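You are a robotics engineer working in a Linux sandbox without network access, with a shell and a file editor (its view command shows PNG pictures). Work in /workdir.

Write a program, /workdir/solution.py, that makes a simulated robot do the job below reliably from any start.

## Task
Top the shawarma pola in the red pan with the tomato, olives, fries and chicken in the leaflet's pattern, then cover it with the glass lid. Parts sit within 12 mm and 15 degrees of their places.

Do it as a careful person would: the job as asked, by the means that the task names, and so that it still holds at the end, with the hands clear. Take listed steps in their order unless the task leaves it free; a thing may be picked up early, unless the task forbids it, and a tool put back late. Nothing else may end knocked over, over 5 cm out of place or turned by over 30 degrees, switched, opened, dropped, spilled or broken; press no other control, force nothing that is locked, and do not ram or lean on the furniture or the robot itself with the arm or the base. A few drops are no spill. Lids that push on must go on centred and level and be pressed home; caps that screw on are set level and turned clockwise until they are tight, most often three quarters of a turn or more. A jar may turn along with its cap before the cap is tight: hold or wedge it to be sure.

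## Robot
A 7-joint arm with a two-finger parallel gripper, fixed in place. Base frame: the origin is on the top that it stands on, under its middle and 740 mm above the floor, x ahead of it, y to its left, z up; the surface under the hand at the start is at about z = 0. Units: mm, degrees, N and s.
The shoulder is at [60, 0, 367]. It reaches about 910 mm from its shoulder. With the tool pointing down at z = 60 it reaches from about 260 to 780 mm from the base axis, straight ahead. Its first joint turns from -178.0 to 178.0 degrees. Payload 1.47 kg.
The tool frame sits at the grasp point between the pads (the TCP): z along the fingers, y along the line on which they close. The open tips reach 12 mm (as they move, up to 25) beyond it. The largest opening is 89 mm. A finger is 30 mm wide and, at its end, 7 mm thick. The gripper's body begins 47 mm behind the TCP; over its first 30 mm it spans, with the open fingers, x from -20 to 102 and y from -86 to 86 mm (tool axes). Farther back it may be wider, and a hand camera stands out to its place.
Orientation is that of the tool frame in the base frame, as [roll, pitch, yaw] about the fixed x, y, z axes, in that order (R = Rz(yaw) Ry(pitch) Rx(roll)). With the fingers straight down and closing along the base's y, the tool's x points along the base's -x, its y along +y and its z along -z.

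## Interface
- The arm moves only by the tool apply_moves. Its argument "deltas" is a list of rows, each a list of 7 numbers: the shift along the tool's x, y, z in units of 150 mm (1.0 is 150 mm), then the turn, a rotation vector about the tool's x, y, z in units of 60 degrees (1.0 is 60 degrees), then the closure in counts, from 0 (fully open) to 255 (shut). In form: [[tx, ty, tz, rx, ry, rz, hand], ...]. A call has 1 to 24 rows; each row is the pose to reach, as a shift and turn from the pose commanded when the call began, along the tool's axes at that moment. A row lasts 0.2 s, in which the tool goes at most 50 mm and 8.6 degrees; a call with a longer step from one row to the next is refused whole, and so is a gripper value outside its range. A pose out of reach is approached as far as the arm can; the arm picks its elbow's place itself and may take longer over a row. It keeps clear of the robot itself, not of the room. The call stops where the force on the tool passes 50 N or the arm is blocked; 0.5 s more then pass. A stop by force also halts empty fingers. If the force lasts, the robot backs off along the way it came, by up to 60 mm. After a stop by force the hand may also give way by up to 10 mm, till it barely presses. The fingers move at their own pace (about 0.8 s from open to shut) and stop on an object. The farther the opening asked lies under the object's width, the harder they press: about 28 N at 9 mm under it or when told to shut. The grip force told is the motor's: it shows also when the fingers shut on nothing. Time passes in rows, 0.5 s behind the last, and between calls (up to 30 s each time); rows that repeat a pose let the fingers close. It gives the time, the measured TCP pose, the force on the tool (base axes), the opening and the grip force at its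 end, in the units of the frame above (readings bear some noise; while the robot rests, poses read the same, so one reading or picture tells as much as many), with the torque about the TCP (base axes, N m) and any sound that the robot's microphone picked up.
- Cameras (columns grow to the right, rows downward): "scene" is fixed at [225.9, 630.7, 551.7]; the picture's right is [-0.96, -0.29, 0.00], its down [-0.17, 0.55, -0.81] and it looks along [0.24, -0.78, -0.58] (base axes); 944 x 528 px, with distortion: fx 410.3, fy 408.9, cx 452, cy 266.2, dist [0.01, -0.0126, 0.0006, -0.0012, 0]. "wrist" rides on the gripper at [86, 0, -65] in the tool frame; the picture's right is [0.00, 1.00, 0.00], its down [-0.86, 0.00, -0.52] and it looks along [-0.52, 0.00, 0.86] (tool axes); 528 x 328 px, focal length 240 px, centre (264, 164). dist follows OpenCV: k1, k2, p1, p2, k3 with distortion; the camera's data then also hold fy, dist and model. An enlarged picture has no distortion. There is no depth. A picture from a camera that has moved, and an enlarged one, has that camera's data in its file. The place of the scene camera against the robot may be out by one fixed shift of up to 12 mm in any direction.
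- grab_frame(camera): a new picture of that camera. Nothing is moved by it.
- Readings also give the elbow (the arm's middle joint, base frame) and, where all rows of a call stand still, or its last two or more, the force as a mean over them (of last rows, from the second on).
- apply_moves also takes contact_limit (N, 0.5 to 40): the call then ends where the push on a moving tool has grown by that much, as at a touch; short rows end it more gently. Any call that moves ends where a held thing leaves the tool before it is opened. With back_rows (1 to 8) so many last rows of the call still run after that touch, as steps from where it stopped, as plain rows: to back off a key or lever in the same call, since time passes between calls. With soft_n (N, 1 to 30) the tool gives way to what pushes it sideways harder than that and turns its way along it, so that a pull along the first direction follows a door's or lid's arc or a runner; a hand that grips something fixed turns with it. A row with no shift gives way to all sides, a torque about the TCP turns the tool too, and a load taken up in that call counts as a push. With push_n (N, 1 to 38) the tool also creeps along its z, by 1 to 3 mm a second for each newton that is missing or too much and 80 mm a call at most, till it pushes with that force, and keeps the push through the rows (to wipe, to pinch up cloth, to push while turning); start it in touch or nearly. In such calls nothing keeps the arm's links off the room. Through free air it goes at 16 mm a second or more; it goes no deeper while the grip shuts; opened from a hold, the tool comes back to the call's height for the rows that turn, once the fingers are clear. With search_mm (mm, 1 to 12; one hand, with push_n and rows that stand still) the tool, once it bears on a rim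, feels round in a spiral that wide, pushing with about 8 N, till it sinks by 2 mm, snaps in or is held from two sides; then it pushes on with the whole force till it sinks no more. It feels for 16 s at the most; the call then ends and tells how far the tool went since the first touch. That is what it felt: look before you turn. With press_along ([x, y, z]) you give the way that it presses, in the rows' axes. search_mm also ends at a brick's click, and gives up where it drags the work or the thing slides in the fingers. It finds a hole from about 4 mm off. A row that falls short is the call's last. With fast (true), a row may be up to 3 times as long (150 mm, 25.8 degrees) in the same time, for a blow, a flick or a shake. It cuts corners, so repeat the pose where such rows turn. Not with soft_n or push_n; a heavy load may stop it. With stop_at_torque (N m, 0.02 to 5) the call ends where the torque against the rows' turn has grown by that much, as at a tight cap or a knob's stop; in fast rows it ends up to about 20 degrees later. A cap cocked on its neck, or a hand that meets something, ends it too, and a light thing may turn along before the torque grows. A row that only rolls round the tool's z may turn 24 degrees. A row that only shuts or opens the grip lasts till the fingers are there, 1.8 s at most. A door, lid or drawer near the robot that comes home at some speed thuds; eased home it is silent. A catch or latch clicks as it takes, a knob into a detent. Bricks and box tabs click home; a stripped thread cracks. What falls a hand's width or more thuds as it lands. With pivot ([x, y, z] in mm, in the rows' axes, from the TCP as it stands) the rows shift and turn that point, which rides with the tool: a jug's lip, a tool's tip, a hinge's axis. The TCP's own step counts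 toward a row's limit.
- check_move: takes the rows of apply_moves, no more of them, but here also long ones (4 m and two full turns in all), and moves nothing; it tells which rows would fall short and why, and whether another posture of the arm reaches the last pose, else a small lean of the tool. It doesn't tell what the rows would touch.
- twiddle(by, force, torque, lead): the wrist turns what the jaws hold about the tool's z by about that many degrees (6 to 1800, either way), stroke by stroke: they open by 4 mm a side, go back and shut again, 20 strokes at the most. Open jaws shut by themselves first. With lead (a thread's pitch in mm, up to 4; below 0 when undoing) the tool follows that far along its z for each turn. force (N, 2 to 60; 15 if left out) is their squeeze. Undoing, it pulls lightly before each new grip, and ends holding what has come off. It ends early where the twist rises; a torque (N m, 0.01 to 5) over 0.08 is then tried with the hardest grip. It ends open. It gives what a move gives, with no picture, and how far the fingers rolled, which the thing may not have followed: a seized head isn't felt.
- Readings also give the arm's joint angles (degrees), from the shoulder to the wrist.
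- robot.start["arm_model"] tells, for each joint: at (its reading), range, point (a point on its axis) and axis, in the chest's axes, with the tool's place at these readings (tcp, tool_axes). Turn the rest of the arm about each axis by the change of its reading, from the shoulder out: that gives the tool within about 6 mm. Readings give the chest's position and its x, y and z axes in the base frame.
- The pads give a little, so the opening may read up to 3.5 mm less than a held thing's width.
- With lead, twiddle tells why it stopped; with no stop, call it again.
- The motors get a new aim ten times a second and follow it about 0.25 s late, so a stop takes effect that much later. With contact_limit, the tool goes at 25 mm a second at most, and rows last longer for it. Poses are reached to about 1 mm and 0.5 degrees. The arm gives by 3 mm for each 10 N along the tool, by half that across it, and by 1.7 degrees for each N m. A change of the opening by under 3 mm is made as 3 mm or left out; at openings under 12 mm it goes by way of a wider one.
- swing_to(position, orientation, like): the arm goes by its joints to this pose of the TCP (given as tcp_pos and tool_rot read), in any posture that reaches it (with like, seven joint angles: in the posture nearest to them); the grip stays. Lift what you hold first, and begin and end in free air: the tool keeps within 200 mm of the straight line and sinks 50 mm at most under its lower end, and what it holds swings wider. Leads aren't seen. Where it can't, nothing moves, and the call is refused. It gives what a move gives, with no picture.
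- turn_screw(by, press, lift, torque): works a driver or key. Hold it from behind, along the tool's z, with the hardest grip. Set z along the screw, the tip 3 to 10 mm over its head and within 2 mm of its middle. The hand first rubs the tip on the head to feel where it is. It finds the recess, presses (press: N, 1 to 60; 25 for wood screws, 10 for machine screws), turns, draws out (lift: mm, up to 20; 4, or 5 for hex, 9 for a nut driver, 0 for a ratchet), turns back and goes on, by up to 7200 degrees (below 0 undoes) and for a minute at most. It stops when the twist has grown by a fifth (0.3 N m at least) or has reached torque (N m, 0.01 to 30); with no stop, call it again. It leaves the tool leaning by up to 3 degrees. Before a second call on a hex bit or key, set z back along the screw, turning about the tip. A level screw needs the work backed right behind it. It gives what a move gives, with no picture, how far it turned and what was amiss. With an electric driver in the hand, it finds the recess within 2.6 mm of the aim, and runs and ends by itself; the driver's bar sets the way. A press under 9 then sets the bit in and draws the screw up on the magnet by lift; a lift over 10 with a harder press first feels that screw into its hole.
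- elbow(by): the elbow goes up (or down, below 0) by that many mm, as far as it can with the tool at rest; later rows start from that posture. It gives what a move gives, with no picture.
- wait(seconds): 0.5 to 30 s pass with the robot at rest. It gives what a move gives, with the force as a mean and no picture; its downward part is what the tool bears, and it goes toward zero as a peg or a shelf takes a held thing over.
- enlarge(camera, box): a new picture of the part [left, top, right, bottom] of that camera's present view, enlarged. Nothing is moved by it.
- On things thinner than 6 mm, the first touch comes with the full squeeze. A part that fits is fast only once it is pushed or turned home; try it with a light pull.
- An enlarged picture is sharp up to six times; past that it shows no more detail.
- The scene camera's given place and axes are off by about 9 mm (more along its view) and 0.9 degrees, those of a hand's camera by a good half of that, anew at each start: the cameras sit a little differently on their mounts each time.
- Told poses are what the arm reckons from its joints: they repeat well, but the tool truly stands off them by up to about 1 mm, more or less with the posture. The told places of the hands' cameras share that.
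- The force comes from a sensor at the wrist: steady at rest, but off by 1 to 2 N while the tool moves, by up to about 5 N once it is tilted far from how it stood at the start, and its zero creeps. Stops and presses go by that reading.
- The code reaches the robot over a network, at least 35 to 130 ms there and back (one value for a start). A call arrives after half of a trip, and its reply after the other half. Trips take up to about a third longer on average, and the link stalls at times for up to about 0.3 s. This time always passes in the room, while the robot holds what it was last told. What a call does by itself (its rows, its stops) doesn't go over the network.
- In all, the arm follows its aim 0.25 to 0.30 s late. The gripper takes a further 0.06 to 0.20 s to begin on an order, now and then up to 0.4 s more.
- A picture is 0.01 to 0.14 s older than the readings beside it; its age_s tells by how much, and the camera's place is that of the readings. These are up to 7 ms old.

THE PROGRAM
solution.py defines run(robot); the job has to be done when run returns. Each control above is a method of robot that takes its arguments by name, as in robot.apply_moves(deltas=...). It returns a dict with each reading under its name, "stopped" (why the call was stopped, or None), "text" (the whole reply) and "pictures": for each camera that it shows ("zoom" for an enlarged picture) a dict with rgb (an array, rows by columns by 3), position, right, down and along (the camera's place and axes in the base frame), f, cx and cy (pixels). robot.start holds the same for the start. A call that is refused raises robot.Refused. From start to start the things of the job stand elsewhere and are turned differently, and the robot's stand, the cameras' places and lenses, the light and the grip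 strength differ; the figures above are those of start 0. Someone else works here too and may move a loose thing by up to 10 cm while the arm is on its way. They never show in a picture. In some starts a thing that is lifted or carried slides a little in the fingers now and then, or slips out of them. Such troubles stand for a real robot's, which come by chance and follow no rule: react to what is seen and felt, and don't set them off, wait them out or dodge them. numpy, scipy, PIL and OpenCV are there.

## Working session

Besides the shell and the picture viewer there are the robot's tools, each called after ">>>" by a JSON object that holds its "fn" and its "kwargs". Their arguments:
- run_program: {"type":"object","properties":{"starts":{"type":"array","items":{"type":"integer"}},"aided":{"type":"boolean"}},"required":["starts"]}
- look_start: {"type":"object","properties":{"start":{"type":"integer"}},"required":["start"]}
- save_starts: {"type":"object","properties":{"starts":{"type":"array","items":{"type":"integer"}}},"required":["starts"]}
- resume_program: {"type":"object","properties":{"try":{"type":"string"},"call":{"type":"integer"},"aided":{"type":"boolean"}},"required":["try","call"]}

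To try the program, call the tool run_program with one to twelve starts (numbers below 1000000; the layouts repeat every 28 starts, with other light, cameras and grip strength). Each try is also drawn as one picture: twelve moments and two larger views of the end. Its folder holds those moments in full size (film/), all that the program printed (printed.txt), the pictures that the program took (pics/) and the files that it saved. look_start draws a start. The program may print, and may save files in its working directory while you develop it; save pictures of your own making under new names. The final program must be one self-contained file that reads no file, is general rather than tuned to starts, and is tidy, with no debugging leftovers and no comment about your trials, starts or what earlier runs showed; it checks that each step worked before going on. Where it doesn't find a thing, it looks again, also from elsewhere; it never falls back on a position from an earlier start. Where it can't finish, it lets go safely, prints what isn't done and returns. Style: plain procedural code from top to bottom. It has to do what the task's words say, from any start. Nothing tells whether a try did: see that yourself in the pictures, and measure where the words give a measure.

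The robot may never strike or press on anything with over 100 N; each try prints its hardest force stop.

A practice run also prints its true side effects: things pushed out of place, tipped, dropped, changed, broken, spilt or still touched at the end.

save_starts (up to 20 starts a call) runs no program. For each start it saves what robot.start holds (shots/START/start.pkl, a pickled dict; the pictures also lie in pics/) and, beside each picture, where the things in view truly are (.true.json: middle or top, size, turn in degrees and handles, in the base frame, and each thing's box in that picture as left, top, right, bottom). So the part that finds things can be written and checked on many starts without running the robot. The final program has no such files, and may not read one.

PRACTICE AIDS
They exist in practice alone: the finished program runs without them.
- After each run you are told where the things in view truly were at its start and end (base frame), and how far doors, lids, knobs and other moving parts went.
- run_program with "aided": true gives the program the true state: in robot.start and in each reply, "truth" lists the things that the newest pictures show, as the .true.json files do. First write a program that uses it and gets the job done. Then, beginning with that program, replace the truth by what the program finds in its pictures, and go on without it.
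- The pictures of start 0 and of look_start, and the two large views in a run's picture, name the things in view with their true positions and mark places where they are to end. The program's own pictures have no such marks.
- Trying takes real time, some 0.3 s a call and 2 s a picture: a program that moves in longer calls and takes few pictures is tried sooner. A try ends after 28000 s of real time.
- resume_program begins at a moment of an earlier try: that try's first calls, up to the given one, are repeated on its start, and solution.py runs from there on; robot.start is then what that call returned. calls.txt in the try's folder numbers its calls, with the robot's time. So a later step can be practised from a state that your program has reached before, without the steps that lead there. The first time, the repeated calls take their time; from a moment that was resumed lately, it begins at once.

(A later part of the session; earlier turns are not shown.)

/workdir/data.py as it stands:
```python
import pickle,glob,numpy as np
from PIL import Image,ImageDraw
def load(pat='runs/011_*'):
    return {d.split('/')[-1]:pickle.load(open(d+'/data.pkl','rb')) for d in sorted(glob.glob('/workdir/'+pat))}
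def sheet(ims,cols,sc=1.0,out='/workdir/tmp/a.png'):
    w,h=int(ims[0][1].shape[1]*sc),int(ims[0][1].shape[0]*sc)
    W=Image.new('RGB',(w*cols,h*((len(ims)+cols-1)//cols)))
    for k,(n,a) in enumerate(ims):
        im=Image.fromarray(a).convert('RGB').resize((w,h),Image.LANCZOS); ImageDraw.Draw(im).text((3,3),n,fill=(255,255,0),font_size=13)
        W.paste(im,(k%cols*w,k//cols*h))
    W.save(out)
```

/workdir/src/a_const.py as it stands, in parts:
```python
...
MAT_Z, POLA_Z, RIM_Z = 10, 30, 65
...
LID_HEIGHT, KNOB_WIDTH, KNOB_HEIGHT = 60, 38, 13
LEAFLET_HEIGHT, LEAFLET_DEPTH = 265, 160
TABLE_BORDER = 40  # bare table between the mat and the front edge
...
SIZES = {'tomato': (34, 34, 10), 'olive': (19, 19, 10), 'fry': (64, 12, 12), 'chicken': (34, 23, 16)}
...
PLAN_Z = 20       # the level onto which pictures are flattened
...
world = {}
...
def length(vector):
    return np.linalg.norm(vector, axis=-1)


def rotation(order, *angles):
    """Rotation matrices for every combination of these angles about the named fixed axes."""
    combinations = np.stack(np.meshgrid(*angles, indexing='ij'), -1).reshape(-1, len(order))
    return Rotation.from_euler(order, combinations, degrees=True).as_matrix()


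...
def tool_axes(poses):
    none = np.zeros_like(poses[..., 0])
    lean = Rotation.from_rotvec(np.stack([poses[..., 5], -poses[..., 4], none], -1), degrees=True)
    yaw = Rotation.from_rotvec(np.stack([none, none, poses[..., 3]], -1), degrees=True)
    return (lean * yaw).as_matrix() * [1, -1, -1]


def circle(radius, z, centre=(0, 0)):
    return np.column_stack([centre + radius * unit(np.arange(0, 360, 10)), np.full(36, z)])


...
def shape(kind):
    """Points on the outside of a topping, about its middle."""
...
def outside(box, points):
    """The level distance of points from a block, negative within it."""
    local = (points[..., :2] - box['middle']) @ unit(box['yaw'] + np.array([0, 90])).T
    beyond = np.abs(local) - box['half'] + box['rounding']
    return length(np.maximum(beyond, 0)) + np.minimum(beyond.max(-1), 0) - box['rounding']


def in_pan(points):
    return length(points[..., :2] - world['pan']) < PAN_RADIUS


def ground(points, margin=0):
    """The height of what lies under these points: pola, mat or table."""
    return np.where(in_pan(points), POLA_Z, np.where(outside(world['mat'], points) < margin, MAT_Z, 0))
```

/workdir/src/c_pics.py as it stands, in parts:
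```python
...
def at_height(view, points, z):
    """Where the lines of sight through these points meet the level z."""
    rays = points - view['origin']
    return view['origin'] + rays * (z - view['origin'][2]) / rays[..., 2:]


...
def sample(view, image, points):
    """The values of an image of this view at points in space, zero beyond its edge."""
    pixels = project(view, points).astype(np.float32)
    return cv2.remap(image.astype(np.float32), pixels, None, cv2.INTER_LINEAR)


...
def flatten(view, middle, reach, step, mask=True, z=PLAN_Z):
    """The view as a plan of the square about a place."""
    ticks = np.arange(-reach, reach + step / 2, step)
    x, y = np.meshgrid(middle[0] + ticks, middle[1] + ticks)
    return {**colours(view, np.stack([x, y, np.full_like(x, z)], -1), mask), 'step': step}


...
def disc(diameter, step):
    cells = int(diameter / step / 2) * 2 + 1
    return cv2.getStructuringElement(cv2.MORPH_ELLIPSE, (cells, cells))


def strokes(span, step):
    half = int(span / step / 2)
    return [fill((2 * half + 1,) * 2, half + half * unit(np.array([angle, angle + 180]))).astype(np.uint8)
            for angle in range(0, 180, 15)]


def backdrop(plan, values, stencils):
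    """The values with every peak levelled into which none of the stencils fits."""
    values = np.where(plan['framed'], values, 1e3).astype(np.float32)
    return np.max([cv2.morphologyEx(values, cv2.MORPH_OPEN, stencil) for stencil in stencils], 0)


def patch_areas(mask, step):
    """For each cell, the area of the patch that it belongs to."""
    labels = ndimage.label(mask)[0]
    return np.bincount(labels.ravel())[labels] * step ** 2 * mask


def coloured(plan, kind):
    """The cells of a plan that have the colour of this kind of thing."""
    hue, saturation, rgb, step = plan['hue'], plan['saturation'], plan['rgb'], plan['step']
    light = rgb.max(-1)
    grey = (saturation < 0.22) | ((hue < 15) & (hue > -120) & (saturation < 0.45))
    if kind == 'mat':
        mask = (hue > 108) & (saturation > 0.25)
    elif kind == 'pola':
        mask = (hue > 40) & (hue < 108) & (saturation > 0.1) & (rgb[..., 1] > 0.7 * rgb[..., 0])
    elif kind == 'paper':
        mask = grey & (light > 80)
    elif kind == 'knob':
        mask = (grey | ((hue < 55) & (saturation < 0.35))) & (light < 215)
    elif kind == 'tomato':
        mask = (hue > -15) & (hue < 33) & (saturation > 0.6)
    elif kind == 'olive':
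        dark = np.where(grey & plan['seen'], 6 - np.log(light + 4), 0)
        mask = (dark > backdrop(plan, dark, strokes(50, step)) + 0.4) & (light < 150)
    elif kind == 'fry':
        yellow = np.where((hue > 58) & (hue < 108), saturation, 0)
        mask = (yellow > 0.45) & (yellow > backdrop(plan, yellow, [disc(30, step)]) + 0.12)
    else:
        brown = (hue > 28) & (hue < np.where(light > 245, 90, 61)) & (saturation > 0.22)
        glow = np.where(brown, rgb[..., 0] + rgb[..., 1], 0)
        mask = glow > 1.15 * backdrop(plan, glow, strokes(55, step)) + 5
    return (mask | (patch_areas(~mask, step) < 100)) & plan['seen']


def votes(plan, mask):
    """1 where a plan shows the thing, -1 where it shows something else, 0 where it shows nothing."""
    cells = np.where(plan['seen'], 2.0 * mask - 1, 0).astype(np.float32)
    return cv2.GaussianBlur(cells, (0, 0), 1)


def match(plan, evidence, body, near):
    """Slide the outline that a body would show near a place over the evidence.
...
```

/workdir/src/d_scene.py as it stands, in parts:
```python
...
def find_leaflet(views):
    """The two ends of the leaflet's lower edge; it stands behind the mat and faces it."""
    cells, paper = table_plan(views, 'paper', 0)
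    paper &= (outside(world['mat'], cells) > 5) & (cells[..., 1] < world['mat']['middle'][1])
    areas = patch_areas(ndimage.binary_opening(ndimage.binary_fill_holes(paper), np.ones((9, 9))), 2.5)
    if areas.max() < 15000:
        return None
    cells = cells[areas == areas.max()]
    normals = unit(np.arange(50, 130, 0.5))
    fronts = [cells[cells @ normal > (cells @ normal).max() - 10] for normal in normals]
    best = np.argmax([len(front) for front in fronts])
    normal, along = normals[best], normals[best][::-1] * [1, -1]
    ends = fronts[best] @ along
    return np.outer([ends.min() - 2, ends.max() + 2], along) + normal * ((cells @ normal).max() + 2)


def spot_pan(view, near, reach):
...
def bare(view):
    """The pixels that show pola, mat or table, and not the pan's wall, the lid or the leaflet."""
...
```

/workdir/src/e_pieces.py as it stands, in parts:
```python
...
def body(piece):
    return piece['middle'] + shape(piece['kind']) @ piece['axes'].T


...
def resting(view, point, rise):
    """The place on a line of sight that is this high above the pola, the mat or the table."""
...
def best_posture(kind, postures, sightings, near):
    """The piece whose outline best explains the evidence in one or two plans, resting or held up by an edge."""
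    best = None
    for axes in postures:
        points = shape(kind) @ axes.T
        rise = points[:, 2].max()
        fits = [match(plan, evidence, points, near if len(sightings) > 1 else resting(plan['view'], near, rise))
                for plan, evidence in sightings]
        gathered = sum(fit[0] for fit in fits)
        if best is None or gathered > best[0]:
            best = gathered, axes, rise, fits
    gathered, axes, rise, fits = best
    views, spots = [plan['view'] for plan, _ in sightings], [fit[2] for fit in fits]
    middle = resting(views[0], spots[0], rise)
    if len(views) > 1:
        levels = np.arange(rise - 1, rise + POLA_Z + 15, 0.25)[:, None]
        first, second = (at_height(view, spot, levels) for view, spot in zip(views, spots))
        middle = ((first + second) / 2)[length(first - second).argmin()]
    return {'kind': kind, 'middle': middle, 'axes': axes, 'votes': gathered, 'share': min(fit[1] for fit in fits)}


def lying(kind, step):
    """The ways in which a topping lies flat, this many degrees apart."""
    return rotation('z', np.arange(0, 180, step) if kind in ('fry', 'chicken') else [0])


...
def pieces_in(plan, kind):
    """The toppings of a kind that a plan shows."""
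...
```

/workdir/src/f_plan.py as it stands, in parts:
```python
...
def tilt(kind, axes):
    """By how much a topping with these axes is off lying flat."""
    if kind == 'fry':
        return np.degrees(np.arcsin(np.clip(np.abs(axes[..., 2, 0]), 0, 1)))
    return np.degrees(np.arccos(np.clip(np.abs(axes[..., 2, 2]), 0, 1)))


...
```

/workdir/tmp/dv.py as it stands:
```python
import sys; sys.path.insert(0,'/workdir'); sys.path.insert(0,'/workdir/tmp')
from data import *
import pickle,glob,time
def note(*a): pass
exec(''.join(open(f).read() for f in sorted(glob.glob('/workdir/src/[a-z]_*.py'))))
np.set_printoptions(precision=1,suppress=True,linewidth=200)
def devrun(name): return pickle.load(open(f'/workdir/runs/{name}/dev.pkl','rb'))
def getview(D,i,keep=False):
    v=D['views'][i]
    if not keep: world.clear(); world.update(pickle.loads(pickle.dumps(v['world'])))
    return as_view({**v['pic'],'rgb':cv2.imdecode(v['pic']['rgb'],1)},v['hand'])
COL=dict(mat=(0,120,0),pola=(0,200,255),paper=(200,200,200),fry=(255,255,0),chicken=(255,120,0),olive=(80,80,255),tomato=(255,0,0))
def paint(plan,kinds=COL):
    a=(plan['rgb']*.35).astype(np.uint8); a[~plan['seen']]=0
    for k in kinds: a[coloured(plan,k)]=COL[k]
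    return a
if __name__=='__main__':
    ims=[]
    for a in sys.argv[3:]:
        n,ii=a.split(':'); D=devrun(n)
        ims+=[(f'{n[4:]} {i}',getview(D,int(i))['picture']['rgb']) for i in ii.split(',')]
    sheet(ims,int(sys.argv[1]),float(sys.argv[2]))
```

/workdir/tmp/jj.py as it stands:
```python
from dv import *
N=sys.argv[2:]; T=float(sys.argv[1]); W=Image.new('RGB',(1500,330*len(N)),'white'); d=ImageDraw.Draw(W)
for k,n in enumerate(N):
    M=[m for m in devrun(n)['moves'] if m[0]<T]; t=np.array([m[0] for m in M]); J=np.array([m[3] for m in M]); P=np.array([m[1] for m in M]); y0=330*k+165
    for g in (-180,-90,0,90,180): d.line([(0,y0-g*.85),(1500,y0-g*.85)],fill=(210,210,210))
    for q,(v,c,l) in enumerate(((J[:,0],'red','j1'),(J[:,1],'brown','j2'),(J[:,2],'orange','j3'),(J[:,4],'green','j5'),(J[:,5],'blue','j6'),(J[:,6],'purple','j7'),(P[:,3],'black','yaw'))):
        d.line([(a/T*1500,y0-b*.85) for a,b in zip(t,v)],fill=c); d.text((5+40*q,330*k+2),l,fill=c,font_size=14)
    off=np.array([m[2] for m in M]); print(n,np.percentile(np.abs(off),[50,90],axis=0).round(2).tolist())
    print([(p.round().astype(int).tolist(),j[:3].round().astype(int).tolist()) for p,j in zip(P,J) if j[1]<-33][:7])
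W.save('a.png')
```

View /workdir/tmp/a.png

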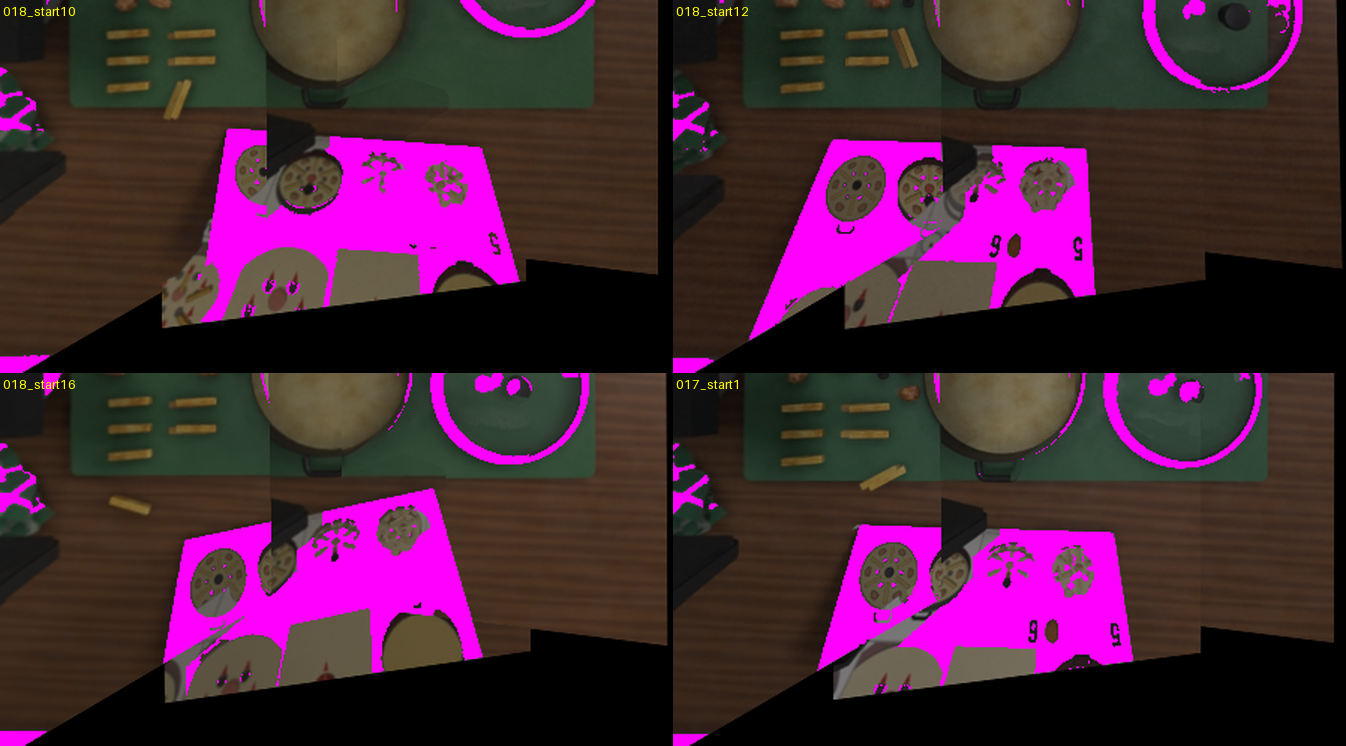

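```bash
cd /workdir
python3 - <<'E'
def sub(p,a,b,n=1):
    s=open(p).read(); assert s.count(a)>=1,(p,a); open(p,'w').write(s.replace(a,b))
sub('src/d_scene.py','''    paper &= (outside(world['mat'], cells) > 5) & (cells[..., 1] < world['mat']['middle'][1])
    areas = patch_areas(ndimage.binary_opening(ndimage.binary_fill_holes(paper), np.ones((9, 9))), 2.5)
    if areas.max() < 15000:
        return None
    cells = cells[areas == areas.max()]
''','''    from_mat = cells - world['mat']['middle']
    paper &= (outside(world['mat'], cells) > 5) & (from_mat[..., 1] < 0) & (np.abs(from_mat[..., 0]) < 430)
    cells = cells[patch_areas(ndimage.binary_opening(ndimage.binary_fill_holes(paper), np.ones((9, 9))), 2.5) > 6000]
    if not len(cells):
        return None
''')
sub('src/d_scene.py','''    ends = fronts[best] @ along
''','''    ends = fronts[best] @ along
    if abs(np.ptp(ends) - LEAFLET_WIDTH) > 30:
        return None
''')
sub('src/a_const.py','LEAFLET_HEIGHT, LEAFLET_DEPTH = 265, 160','LEAFLET_WIDTH, LEAFLET_HEIGHT, LEAFLET_DEPTH = 428, 265, 160')
sub('src/c_pics.py','''        dark = np.where(grey & plan['seen'], 6 - np.log(light + 4), 0)
        mask = (dark > backdrop(plan, dark, strokes(50, step)) + 0.4) & (light < 150)
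''','''        dark = np.where(plan['seen'], 6 - np.log(light + 4), 0)
        dull = np.where(grey & plan['seen'], -np.log(np.maximum(saturation * (hue > 15), 0.04)), -np.log(saturation + 0.04))
        stencils = strokes(50, step)
        darker, duller = (values - backdrop(plan, values, stencils) for values in (dark, dull))
        mask = (grey & (darker + 0.3 * duller > 0.4) & (darker > -0.1)) | ((darker > 0.55) & (saturation < 0.6))
''')
sub('src/c_pics.py',"mask = (hue > -15) & (hue < 33) & (saturation > 0.6)","mask = (hue > -15) & (hue < 33) & (saturation > np.where(hue < 22, 0.4, 0.6))")
sub('src/e_pieces.py','''        fits = [match(plan, evidence, points, near if len(sightings) > 1 else resting(plan['view'], near, rise))
                for plan, evidence in sightings]
''','''        fits = [match(plan, evidence, points, resting(plan['view'], near, rise)) for plan, evidence in sightings]
''')
sub('src/e_pieces.py','''        levels = np.arange(rise - 1, rise + POLA_Z + 15, 0.25)[:, None]
        first, second = (at_height(view, spot, levels) for view, spot in zip(views, spots))
        middle = ((first + second) / 2)[length(first - second).argmin()]
''','''        levels = np.unique(ground(middle + circle(4, 0)))[:, None] + rise
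        first, second = (at_height(view, spot, levels) for view, spot in zip(views, spots))
        middle = ((2 * first + second) / 3)[length(first - second).argmin()]
''')
E
cd tmp && cat > lf.py <<'E'
from dv import *
import glob
for n in sorted(glob.glob('/workdir/runs/01[78]_*')):
    n=n.split('/')[-1]; D=devrun(n); getview(D,6); V=[getview(D,i,True) for i in range(6)]; L=find_leaflet(V); print(n,None if L is None else (L.ravel(),length(L[0]-L[1]).round()))
E
python3 lf.py; cat > ol2.py <<'E'
from dv import *
out=pickle.load(open('olz.pkl','rb')); Ds={}; R=[]; ims=[]
P=np.vstack([lying('olive',3),rotation('xz',[90],np.arange(0,180,15))])
for n,i,t in out:
    D=Ds.get(n) or devrun(n); Ds[n]=D; z=getview(D,i); c=np.array(t['centre'])
    plan=flatten(z,at_height(z,c,PLAN_Z),60,.5,bare(z)); m=ndimage.binary_opening(coloured(plan,'olive'),disc(3,.5))
    m&=length(plan['points'][...,:2]-at_height(z,c,PLAN_Z)[:2])<21
    f=best_posture('olive',P,[(plan,votes(plan,m))],c); e=length(f['middle'][:2]-c[:2]); tl=tilt('olive',f['axes']); tt=min(t['tilt'],180-t['tilt'])
    R.append((e,f['share'],tl,tt))
    b=plan['rgb'].astype(np.uint8); b[m&~ndimage.binary_erosion(m)]=(0,255,255)
    ims.append((e>2.5 or abs(tl-tt)>45,f['share'],f"{n[9:]} {i} {e:.1f} {f['share']:.2f} {tl:.0f}/{tt}",b[70:170,70:170]))
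R=np.array(R); print(np.percentile(R[:,0],[50,90,100]),np.percentile(R[:,1],[0,10,50]).round(2).tolist(),(abs(R[:,2]-R[:,3])>45).sum())
ims.sort(key=lambda a:(-a[0],a[1])); sheet([a[2:] for a in ims[:40]],10,1.45)
E
python3 ol2.py
```

```text
017_start1 (array([ 308.2, -288.3,  737.4, -303.3]), np.float64(429.0))
017_start19 (array([ 407.6, -250.2,  846.5, -231.1]), np.float64(439.0))
017_start4 (array([ 339.6, -294.8,  773.8, -256.8]), np.float64(436.0))
018_start10 (array([ 376.2, -248.9,  807.8, -282.9]), np.float64(433.0))
018_start12 (array([ 260.8, -269.1,  689.9, -284.1]), np.float64(429.0))
018_start14 (array([ 345.6, -267.3,  777.2, -274.8]), np.float64(432.0))
018_start16 (array([ 303.3, -314.4,  722.8, -229.1]), np.float64(428.0))
018_start9 (array([ 288.3, -336.2,  707.3, -235.6]), np.float64(431.0))
[1.6 2.9 8.4] [0.62, 0.75, 0.82] 0Traceback (most recent call last):
  File "/workdir/tmp/ol2.py", line 13, in <module>
    ims.sort(key=lambda a:(-a[0],a[1])); sheet([a[2:] for a in ims[:40]],10,1.45)
    ~~~~~~~~^^^^^^^^^^^^^^^^^^^^^^^^^^^
  File "/workdir/tmp/ol2.py", line 13, in <lambda>
    ims.sort(key=lambda a:(-a[0],a[1])); sheet([a[2:] for a in ims[:40]],10,1.45)
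                           ^^^^^
TypeError: The numpy boolean negative, the `-` operator, is not supported, use the `~` operator or the logical_not function instead.
```

View /workdir/tmp/a.png

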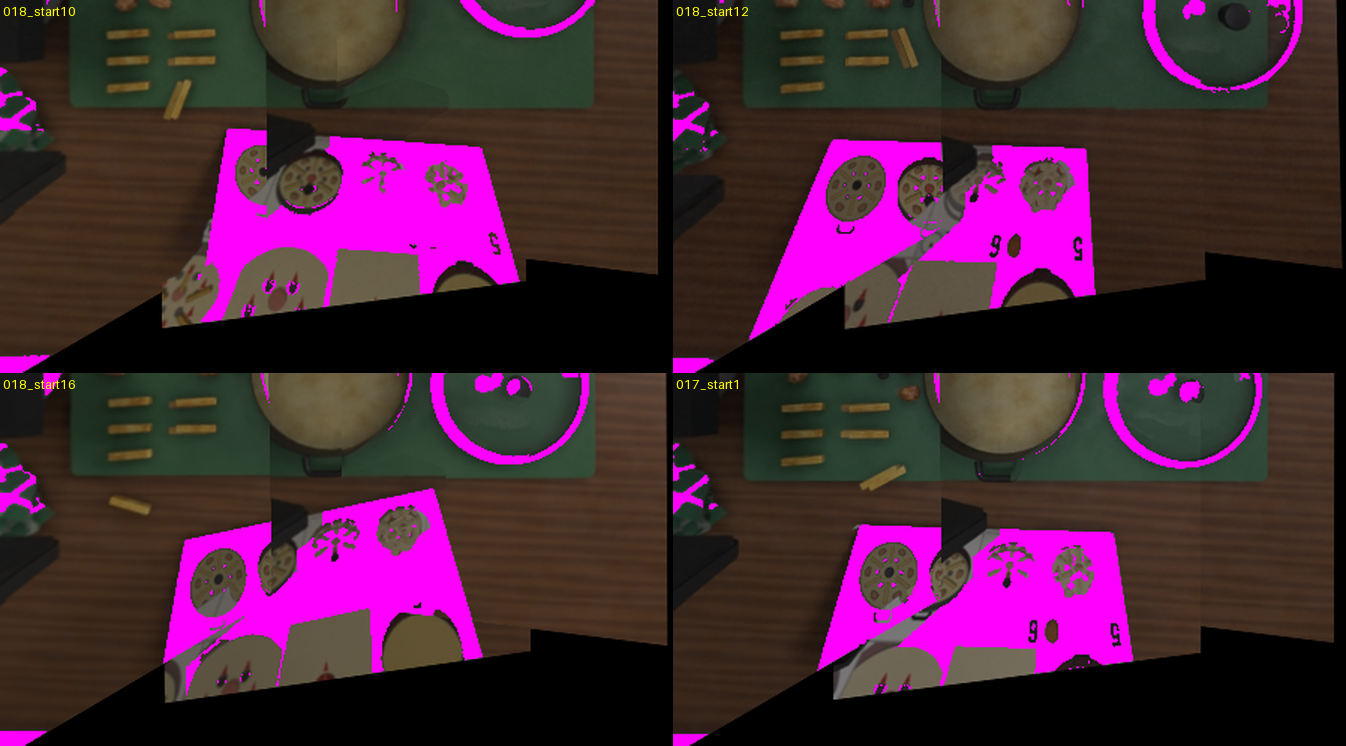

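```bash
cd /workdir/tmp && cat > pv.py <<'E'
from dv import *
KN=dict(f='fry',c='chicken',o='olive')
ims=[]; step=int(sys.argv[1])
for n in sys.argv[2:]:
    D=devrun(n); getview(D,6); L=find_leaflet([getview(D,i,True) for i in range(6)]); st={k:[0,0] for k in KN.values()}; E=[]; extra=0
    for i in [i for i,v in enumerate(D['views']) if v['pic']['f']<300 and i>5][::step]:
        v=getview(D,i); world['leaflet']=L; T=[t for t in D['views'][i]['truth'] if t['name'][0] in KN]
        if v['hand'][1]<24 and v['hand'][0][2]<110 and in_pan(v['hand'][0]): continue
        mask=bare(v); middle=at_height(v,v['origin']+v['axes']@[0,-.2,1],PLAN_Z); reach=min(330,1.1*v['origin'][2]); plan=flatten(v,middle,reach,1.25,mask); F=[p for k in SIZES for p in pieces_in(plan,k)]
        for t in T:
            c=np.array(t['centre']); k=KN[t['name'][0]]; pts=c+1.25*shape(k)@rotation('z',t['yaw'])[0].T
            f=min([p for p in F if p['kind']==k],key=lambda p:length(p['middle'][:2]-c[:2]),default=None); hit=f is not None and length(f['middle'][:2]-c[:2])<9
            if hit: F=[p for p in F if p is not f]
            if np.abs(c[:2]-middle[:2]).max()>reach-40 or sample(v,v['open']&mask,pts[None]).min()<.99: continue
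            st[k][0]+=1; st[k][1]+=not hit
            if hit and k=='fry': E.append(np.r_[f['middle'][:2]-c[:2],(f['middle']-c)@tool_axes(v['hand'][0])[:,:2]])
            if not hit: ims.append((f'miss {k[:3]} {n[9:]} {i}',flatten(v,at_height(v,c,20),45,.6)['rgb'].astype(np.uint8)))
        for p in F:
            if p['kind']!='tomato' and len(D['views'][i]['truth'])<16 and sample(v,v['open']&mask,body(p)[None]).min()>.99:
                extra+=1; ims.append((f"FP {p['kind'][:3]} {n[9:]} {i} {p['share']:.2f}",flatten(v,at_height(v,p['middle'],20),45,.6)['rgb'].astype(np.uint8)))
    E=np.array(E); print(n,st,'extra',extra,'fry err base/tool',E.mean(0),E.std(0))
print(len(ims)); ims and sheet(ims[::len(ims)//50+1],10,1)
E
time python3 pv.py 6 017_start1 017_start4 017_start19
```

```text
017_start1 {'fry': [50, 0], 'chicken': [43, 0], 'olive': [69, 14]} extra 0 fry err base/tool [ 2.2 -0.4  2.  -0.8] [1.1 1.1 1.  1.1]
017_start4 {'fry': [26, 3], 'chicken': [40, 2], 'olive': [64, 3]} extra 0 fry err base/tool [ 0.4 -0.6  1.1  0.8] [1.1 1.1 0.6 0.7]
017_start19 {'fry': [24, 2], 'chicken': [36, 1], 'olive': [73, 7]} extra 0 fry err base/tool [ 0.8 -0.2  1.2 -0. ] [1.  0.9 0.8 0.5]
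32
real	0m32.956s
user	0m32.863s
sys	0m0.401s
```

View /workdir/tmp/a.png

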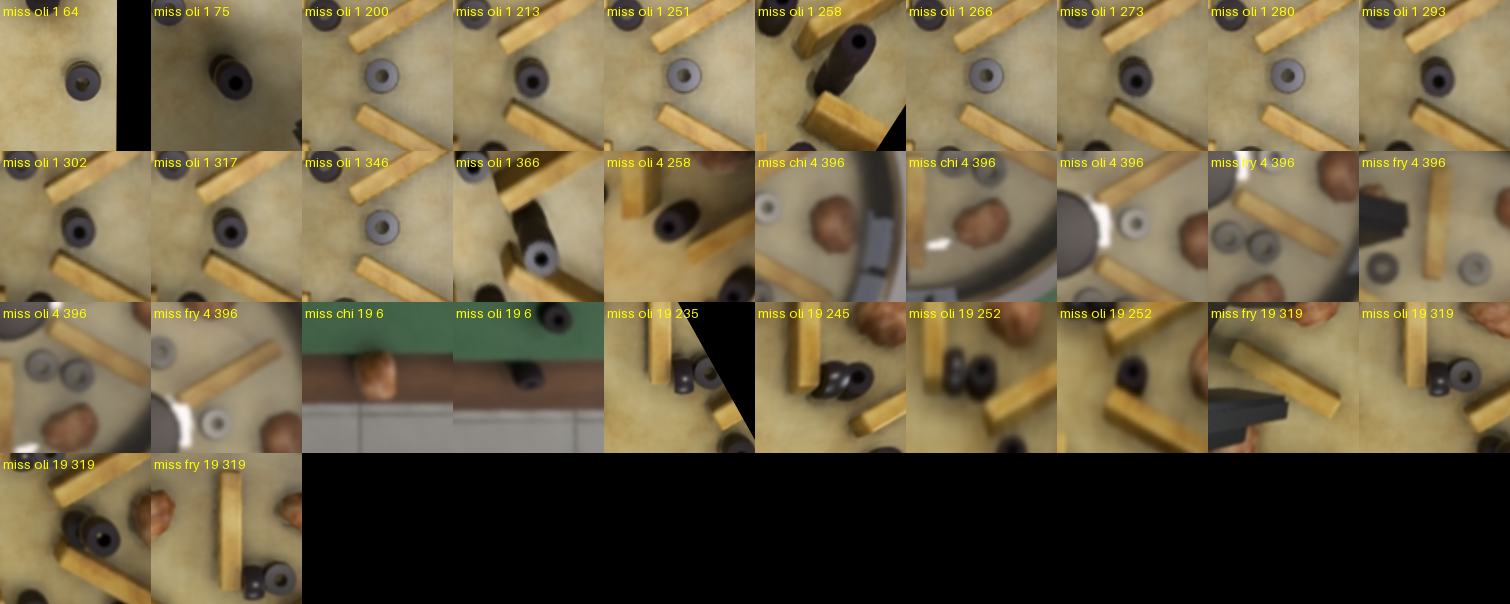

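```bash
cd /workdir && for s in 4 19; do grep -A14 -m1 " lid \[" runs/017_start$s/log.txt | cut -c1-250; done; python3 - <<'E'
import pickle,numpy as np
np.set_printoptions(precision=1,suppress=True,linewidth=200)
for s in (4,19):
    for m in pickle.load(open(f'runs/017_start{s}/dev.pkl','rb'))['moves'][-7:]: print(m[0],m[1],m[2],m[4],m[5])
E
grep -hE "examine (fry|chi)" -A1 runs/017_start4/log.txt runs/017_start19/log.txt | grep -v "^--" | paste - - | awk '{$1="";$2="";print}' | sed 's/[0-9.]* c[0-9]* truth//' | cut -c1-130 | head -50
```

```text
2506.1 c1662 lid [901.5 -87.5  10. ]
2509.0 c1665   view 394 [828.7 -87.6 154.2   0.   15.4   0.2] 
2509.0 c1665 lid [899.9 -86.7  10. ]
2509.0 c1666   short row 2, 3 (row 2: the arm is stretched; short by 21.0 mm and 0.0 degrees; another posture of the arm reaches th
2509.0 c1667 lid grasp [890.3 -85.7  75.1  -5.9  39.8  -4.1] [544.1 -45.7 124.1  -5.9  39.8  -4.1]
2513.7 c1669 lowered -1.05
2515.4 c1670 gripped 37.6
2520.2 c1671   move None to [673.8 -61.1 149.1  -5.7  39.9  -4. ] off [ 0.2  1.6 -0.5 -0.1 -0.  -0.3] F [-0.1, -0.1, -3.8] J [18.7, 40.8, -37.4, 118.2, -54.0, -26.1, 62.7]
2522.6 c1673   view 395 [544.1 -45.5 149.5  -5.8  39.9  -4.1] 
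2526.3 c1674   move stopped in row 15: the force on the tool changed by as much as was asked; the commanded pose now lies on the row's line, as far along as the tool got to [544.1 -45.7 116.1  -5.9  39.8  -4.1] off [-0.2  0.2  8.9  0.   0.1  0.1] F [
2526.3 c1674 seated [543.9 -45.5 125.   -5.9  39.9  -4. ] 37.6
2529.5 c1677   view 396 [512.4 -41.9 220.2  -5.8  39.9  -3.9] 
2529.5 c1677 real 11213.14 cpu 774.27
2150.1 c1608 lid [899.  -26.8  10. ]
2151.4 c1611   view 369 [826.4 -26.7 155.7   0.3  15.2  -0. ] 
2151.4 c1611 lid [898.6 -27.1  10. ]
2151.4 c1612   short row 2 (row 2: the arm is stretched; short by 8.0 mm and 0.0 degrees; another posture of the arm reaches the la
2151.4 c1613 lid grasp [888.9 -26.8  75.1  -1.9  40.   -1.3] [542.5 -45.  124.1  -1.9  40.   -1.3]
2156.0 c1615 lowered -0.55
2157.8 c1616 gripped 37.7
2164.8 c1619   view 370 [542.1 -45.4 148.7  -1.9  39.9  -1.3] 
2168.5 c1620   move stopped in row 15: the force on the tool changed by as much as was asked; the commanded pose now lies on the row's line, as far along as the tool got to [542.5 -45.  116.1  -1.9  40.   -1.3] off [ 0.7 -0.   8.7 -0.  -0.  -0. ] F [
2168.5 c1620 seated [543.2 -45.  124.8  -1.9  40.   -1.3] 37.7
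2171.5 c1623   view 371 [510.4 -45.1 220.1  -1.9  40.2  -1.1] 
2171.5 c1623 real 8725.71 cpu 618.77
2513.7 [890.3 -85.7  75.1  -5.9  39.8  -4.1] [ 0.  -0.8 -1.1  0.4  0.2  0.1] [-0.1, -0.2, 0.6] 60.0
2515.4 [890.3 -86.5  74.   -5.5  40.   -4. ] [-0.2 -0.2  1.5  0.   0.1  0.1] [-1.9, 0.2, 2.7] 37.6
2520.2 [673.8 -61.1 149.1  -5.7  39.9  -4. ] [ 0.2  1.6 -0.5 -0.1 -0.  -0.3] [-0.1, -0.1, -3.8] 37.6
2522.6 [544.1 -45.7 149.1  -5.9  39.8  -4.1] [0.  0.2 0.4 0.1 0.1 0.1] [0.1, -0.1, -3.8] 37.6
2526.3 [544.1 -45.7 116.1  -5.9  39.8  -4.1] [-0.2  0.2  8.9  0.   0.1  0.1] [0.2, 0.2, -2.3] 37.6
2527.5 [543.9 -45.5 125.   -5.9  39.9  -4. ] [0. 0. 0. 0. 0. 0.] [-0.3, 0.1, 0.8] 60.0
2529.5 [511.9 -42.3 220.   -5.9  39.9  -4. ] [0.5 0.4 0.2 0.  0.  0.1] [-0.1, 0.1, 0.8] 60.0
2156.0 [888.9 -26.8  75.1  -1.9  40.   -1.3] [ 0.2  0.1 -0.6 -0.1 -0.1 -0.1] [-2.5, 1.3, -0.4] 59.5
2157.8 [889.1 -26.7  74.5  -2.   39.9  -1.4] [ 0.4  0.6  1.   0.1  0.1 -0. ] [-2.8, -0.2, 2.0] 37.7
2162.4 [672.6 -37.9 149.1  -1.9  40.   -1.3] [-0.   0.2  0.2 -0.1 -0.1 -0. ] [-1.8, 0.7, -4.5] 37.7
2164.8 [542.5 -45.  149.1  -1.9  40.   -1.3] [-0.4 -0.4 -0.4 -0.  -0.1 -0. ] [-2.0, 0.7, -4.5] 37.7
2168.5 [542.5 -45.  116.1  -1.9  40.   -1.3] [ 0.7 -0.   8.7 -0.  -0.  -0. ] [-1.6, 0.7, -2.1] 37.7
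2169.7 [543.2 -45.  124.8  -1.9  40.   -1.3] [-0.5 -1.1 -0.2 -0.1 -0.  -0.1] [-2.4, 0.6, -0.4] 60.1
2171.5 [510.6 -45.  220.   -2.   40.   -1.4] [-0.2 -0.1  0.1  0.1  0.2  0.3] [-2.3, 0.8, -0.3] 60.1
  examine fry [333.5 -41.8 16. ] 48.0 share 0.85  err [ 1.5 -0.8 0. ] yaw 48.0 err 0.0 tilt 0
  examine fry [612.1 -82.3 36. ] 150.0 share 0.89  err [ 0.1 -2.3 0. ] yaw -30.0 err 0.0 tilt 0
  examine fry [ 328.9 -139.4 16. ] 0.0 share 0.85  err [ 0.9 -1.4 0. ] yaw -179.0 err -1.0 tilt 0
  examine fry [612.7 -12.9 36. ] 30.0 share 0.88  err [ 1.7 -0.9 0. ] yaw -150.0 err 0.0 tilt 0
  examine fry [223.9 -94.9 16. ] 3.0 share 0.81  err [ 0.9 43.1 0. ] yaw -177.0 err 0.0 tilt 0
  examine fry [554.9 20. 36. ] 90.0 share 0.89  err [-56.1 32. 0. ] yaw -150.0 err 60.0 tilt 0
  examine fry [ 223.3 -136.3 16. ] 3.0 share 0.83  err [0.3 1.7 0. ] yaw -177.0 err 0.0 tilt 0
  examine fry [ 554.8 -115.4 36. ] 90.0 share 0.87  err [0.8 0.6 0. ] yaw -90.0 err 0.0 tilt 0
  examine fry [ 224.3 -179.2 16. ] 6.0 share 0.84  err [1.3 0.8 0. ] yaw -175.0 err 1.0 tilt 0
  examine fry [495.3 -14.1 36. ] 150.0 share 0.87  err [ 1.3 -2.1 0. ] yaw 150.0 err 0.0 tilt 0
  examine fry [ 294. -363.2 6. ] 171.0 share 0.89  err [ 0. -1.2 0. ] yaw 172.0 err -1.0 tilt 0
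  examine fry [493.8 -82.6 36. ] 30.0 share 0.83  err [ 1.8 -0.6 0. ] yaw -150.0 err 0.0 tilt 0
  examine chicken [394.6 -75.3 17.8] 0.0 share 0.83  err [ 1.6 -0.3 -0.2] yaw 0.0 err 0.0 tilt 0
  examine chicken [641.6 -42.3 37.8] 87.0 share 0.88  err [-0.4 -1.3 -0.2] yaw -90.0 err -3.0 tilt 0
  examine chicken [378.8 28.5 17.8] 12.0 share 0.8  err [-0.2 -1.5 -0.2] yaw -168.0 err 0.0 tilt 0
  examine chicken [ 600.3 -122.9 37.8] 30.0 share 0.83  err [ 1.3 -0.9 -0.2] yaw -150.0 err 0.0 tilt 0
  examine chicken [274.4 -42.9 17.8] 162.0 share 0.84  err [ 1.4 0.1 -0.2] yaw 165.0 err -3.0 tilt 0
  examine chicken [596.2 28.9 37.8] 150.0 share 0.86  err [ 0.2 -2.1 -0.2] yaw 149.0 err 1.0 tilt 0
  examine chicken [272.4 9.8 17.8] 0.0 share 0.82  err [-0.6 -1.2 -0.2] yaw -178.0 err -2.0 tilt 0
  examine chicken [ 510.2 -125.1 37.8] 150.0 share 0.87  err [ 1.2 -2.1 -0.2] yaw 149.0 err 1.0 tilt 0
  examine chicken [219.8 -0. 17.8] 153.0 share 0.82  err [21.8 43. -0.2] yaw 176.0 err -23.0 tilt 0
  examine chicken [511.1 30.2 37.8] 24.0 share 0.87  err [-84.9 -0.8 -0.2] yaw 149.0 err 55.0 tilt 0
  examine chicken [197.3 -44.2 17.8] 174.0 share 0.81  err [-0.7 -1.2 -0.2] yaw 176.0 err -2.0 tilt 0
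  examine chicken [465.2 -47.2 37.8] 90.0 share 0.88  err [-0.8 -1.2 -0.2] yaw 90.0 err -0.0 tilt 0
  examine fry [612.3 -80.1 36. ] 150.0 share 0.89  err [ 0.3 -2.1 0. ] yaw -31.0 err 1.0 tilt 0
  examine fry [557.8 20.8 36. ] 90.0 share 0.83  err [-54.2 32.8 0. ] yaw -151.0 err 61.0 tilt 0
  examine fry [495.5 -14.5 36. ] 150.0 share 0.88  err [ 0.5 -2.5 0. ] yaw 150.0 err 0.0 tilt 0
  examine fry [ 552. -118.9 36. ] 96.0 share 0.82  err [ 1. -2.9 0. ] yaw -86.0 err 2.0 tilt 0
  examine fry [675.6 -24.8 36. ] 99.0 share 0.04 2495.0 c1617 short row 1 (row 1: joint 7 at its end (1 is at the shoulder); short
  examine fry [493.7 -83.6 36. ] 30.0 share 0.82  err [ 1.7 -1.6 0. ] yaw -150.0 err 0.0 tilt 0
  examine fry [329.8 -96.3 16. ] 3.0 share 0.84  err [ 1.8 -0.3 0. ] yaw -176.0 err -1.0 tilt 0
  examine fry [329.9 -96.4 16. ] 3.0 share 0.89  err [ 1.9 -0.4 0. ] yaw -177.0 err 0.0 tilt 0
  examine fry [610.1 -11.1 36. ] 30.0 share 0.89  err [1.1 0.9 0. ] yaw -150.0 err 0.0 tilt 0
  examine fry [ 329.4 -137.2 16. ] 0.0 share 0.85  err [1.4 0.8 0. ] yaw -179.0 err -1.0 tilt 0
  examine fry [611.1 -78.6 36. ] 150.0 share 0.88  err [ 1.1 -0.6 0. ] yaw 150.0 err 0.0 tilt 0
  examine fry [222.7 -97.4 16. ] 3.0 share 0.88  err [-0.3 40.6 0. ] yaw -177.0 err 0.0 tilt 0
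  examine fry [551.4 26.1 36. ] 90.0 share 0.86  err [-57.6 38.1 0. ] yaw -150.0 err 60.0 tilt 0
  examine fry [ 222.4 -136.6 16. ] 3.0 share 0.83  err [-0.6 1.4 0. ] yaw -177.0 err 0.0 tilt 0
  examine fry [ 552.2 -115.7 36. ] 90.0 share 0.74  err [ 0.2 -1.7 0. ] yaw 90.0 err -0.0 tilt 0
  examine fry [ 223.4 -181.7 16. ] 6.0 share 0.82  err [ 0.4 -1.7 0. ] yaw -175.0 err 1.0 tilt 0
  examine fry [495.4 -12.1 36. ] 150.0 share 0.88  err [ 2.4 -1.1 0. ] yaw 150.0 err 0.0 tilt 0
  examine fry [ 315.6 -378.4 6. ] 108.0 share 0.85  err [ 1.6 -1.4 0. ] yaw -72.0 err 0.0 tilt 0
  examine fry [492.2 -78.3 36. ] 30.0 share 0.87  err [1.2 0.7 0. ] yaw 30.0 err 0.0 tilt 0
  examine chicken [378.2 17.2 17.8] 66.0 share 0.84  err [ 1.2 1.2 -0.2] yaw -115.0 err 1.0 tilt 0
  examine chicken [639.7 -45. 37.8] 90.0 share 0.88  err [-0.3 2. -0.2] yaw -90.0 err 0.0 tilt 0
  examine chicken [292.5 4.2 17.8] 27.0 share 0.84  err [-0.5 1.2 -0.2] yaw 23.0 err 4.0 tilt 0
  examine chicken [272.9 -41.9 17.8] 162.0 share 0.85  err [-0.1 1.1 -0.2] yaw 165.0 err -3.0 tilt 0
  examine chicken [ 303.5 -153.9 17.8] 0.0 share 0.86  err [ 0.5 0.1 -0.2] yaw -180.0 err 0.0 tilt 0
  examine chicken [596.6 30. 37.8] 150.0 share 0.87  err [ 0.6 -1. -0.2] yaw 150.0 err 0.0 tilt 0
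  examine chicken [ 597.7 -122. 37.8] 24.0 share 0.87  err [ 0.7 -1. -0.2] yaw 30.0 err -6.0 tilt 0
```

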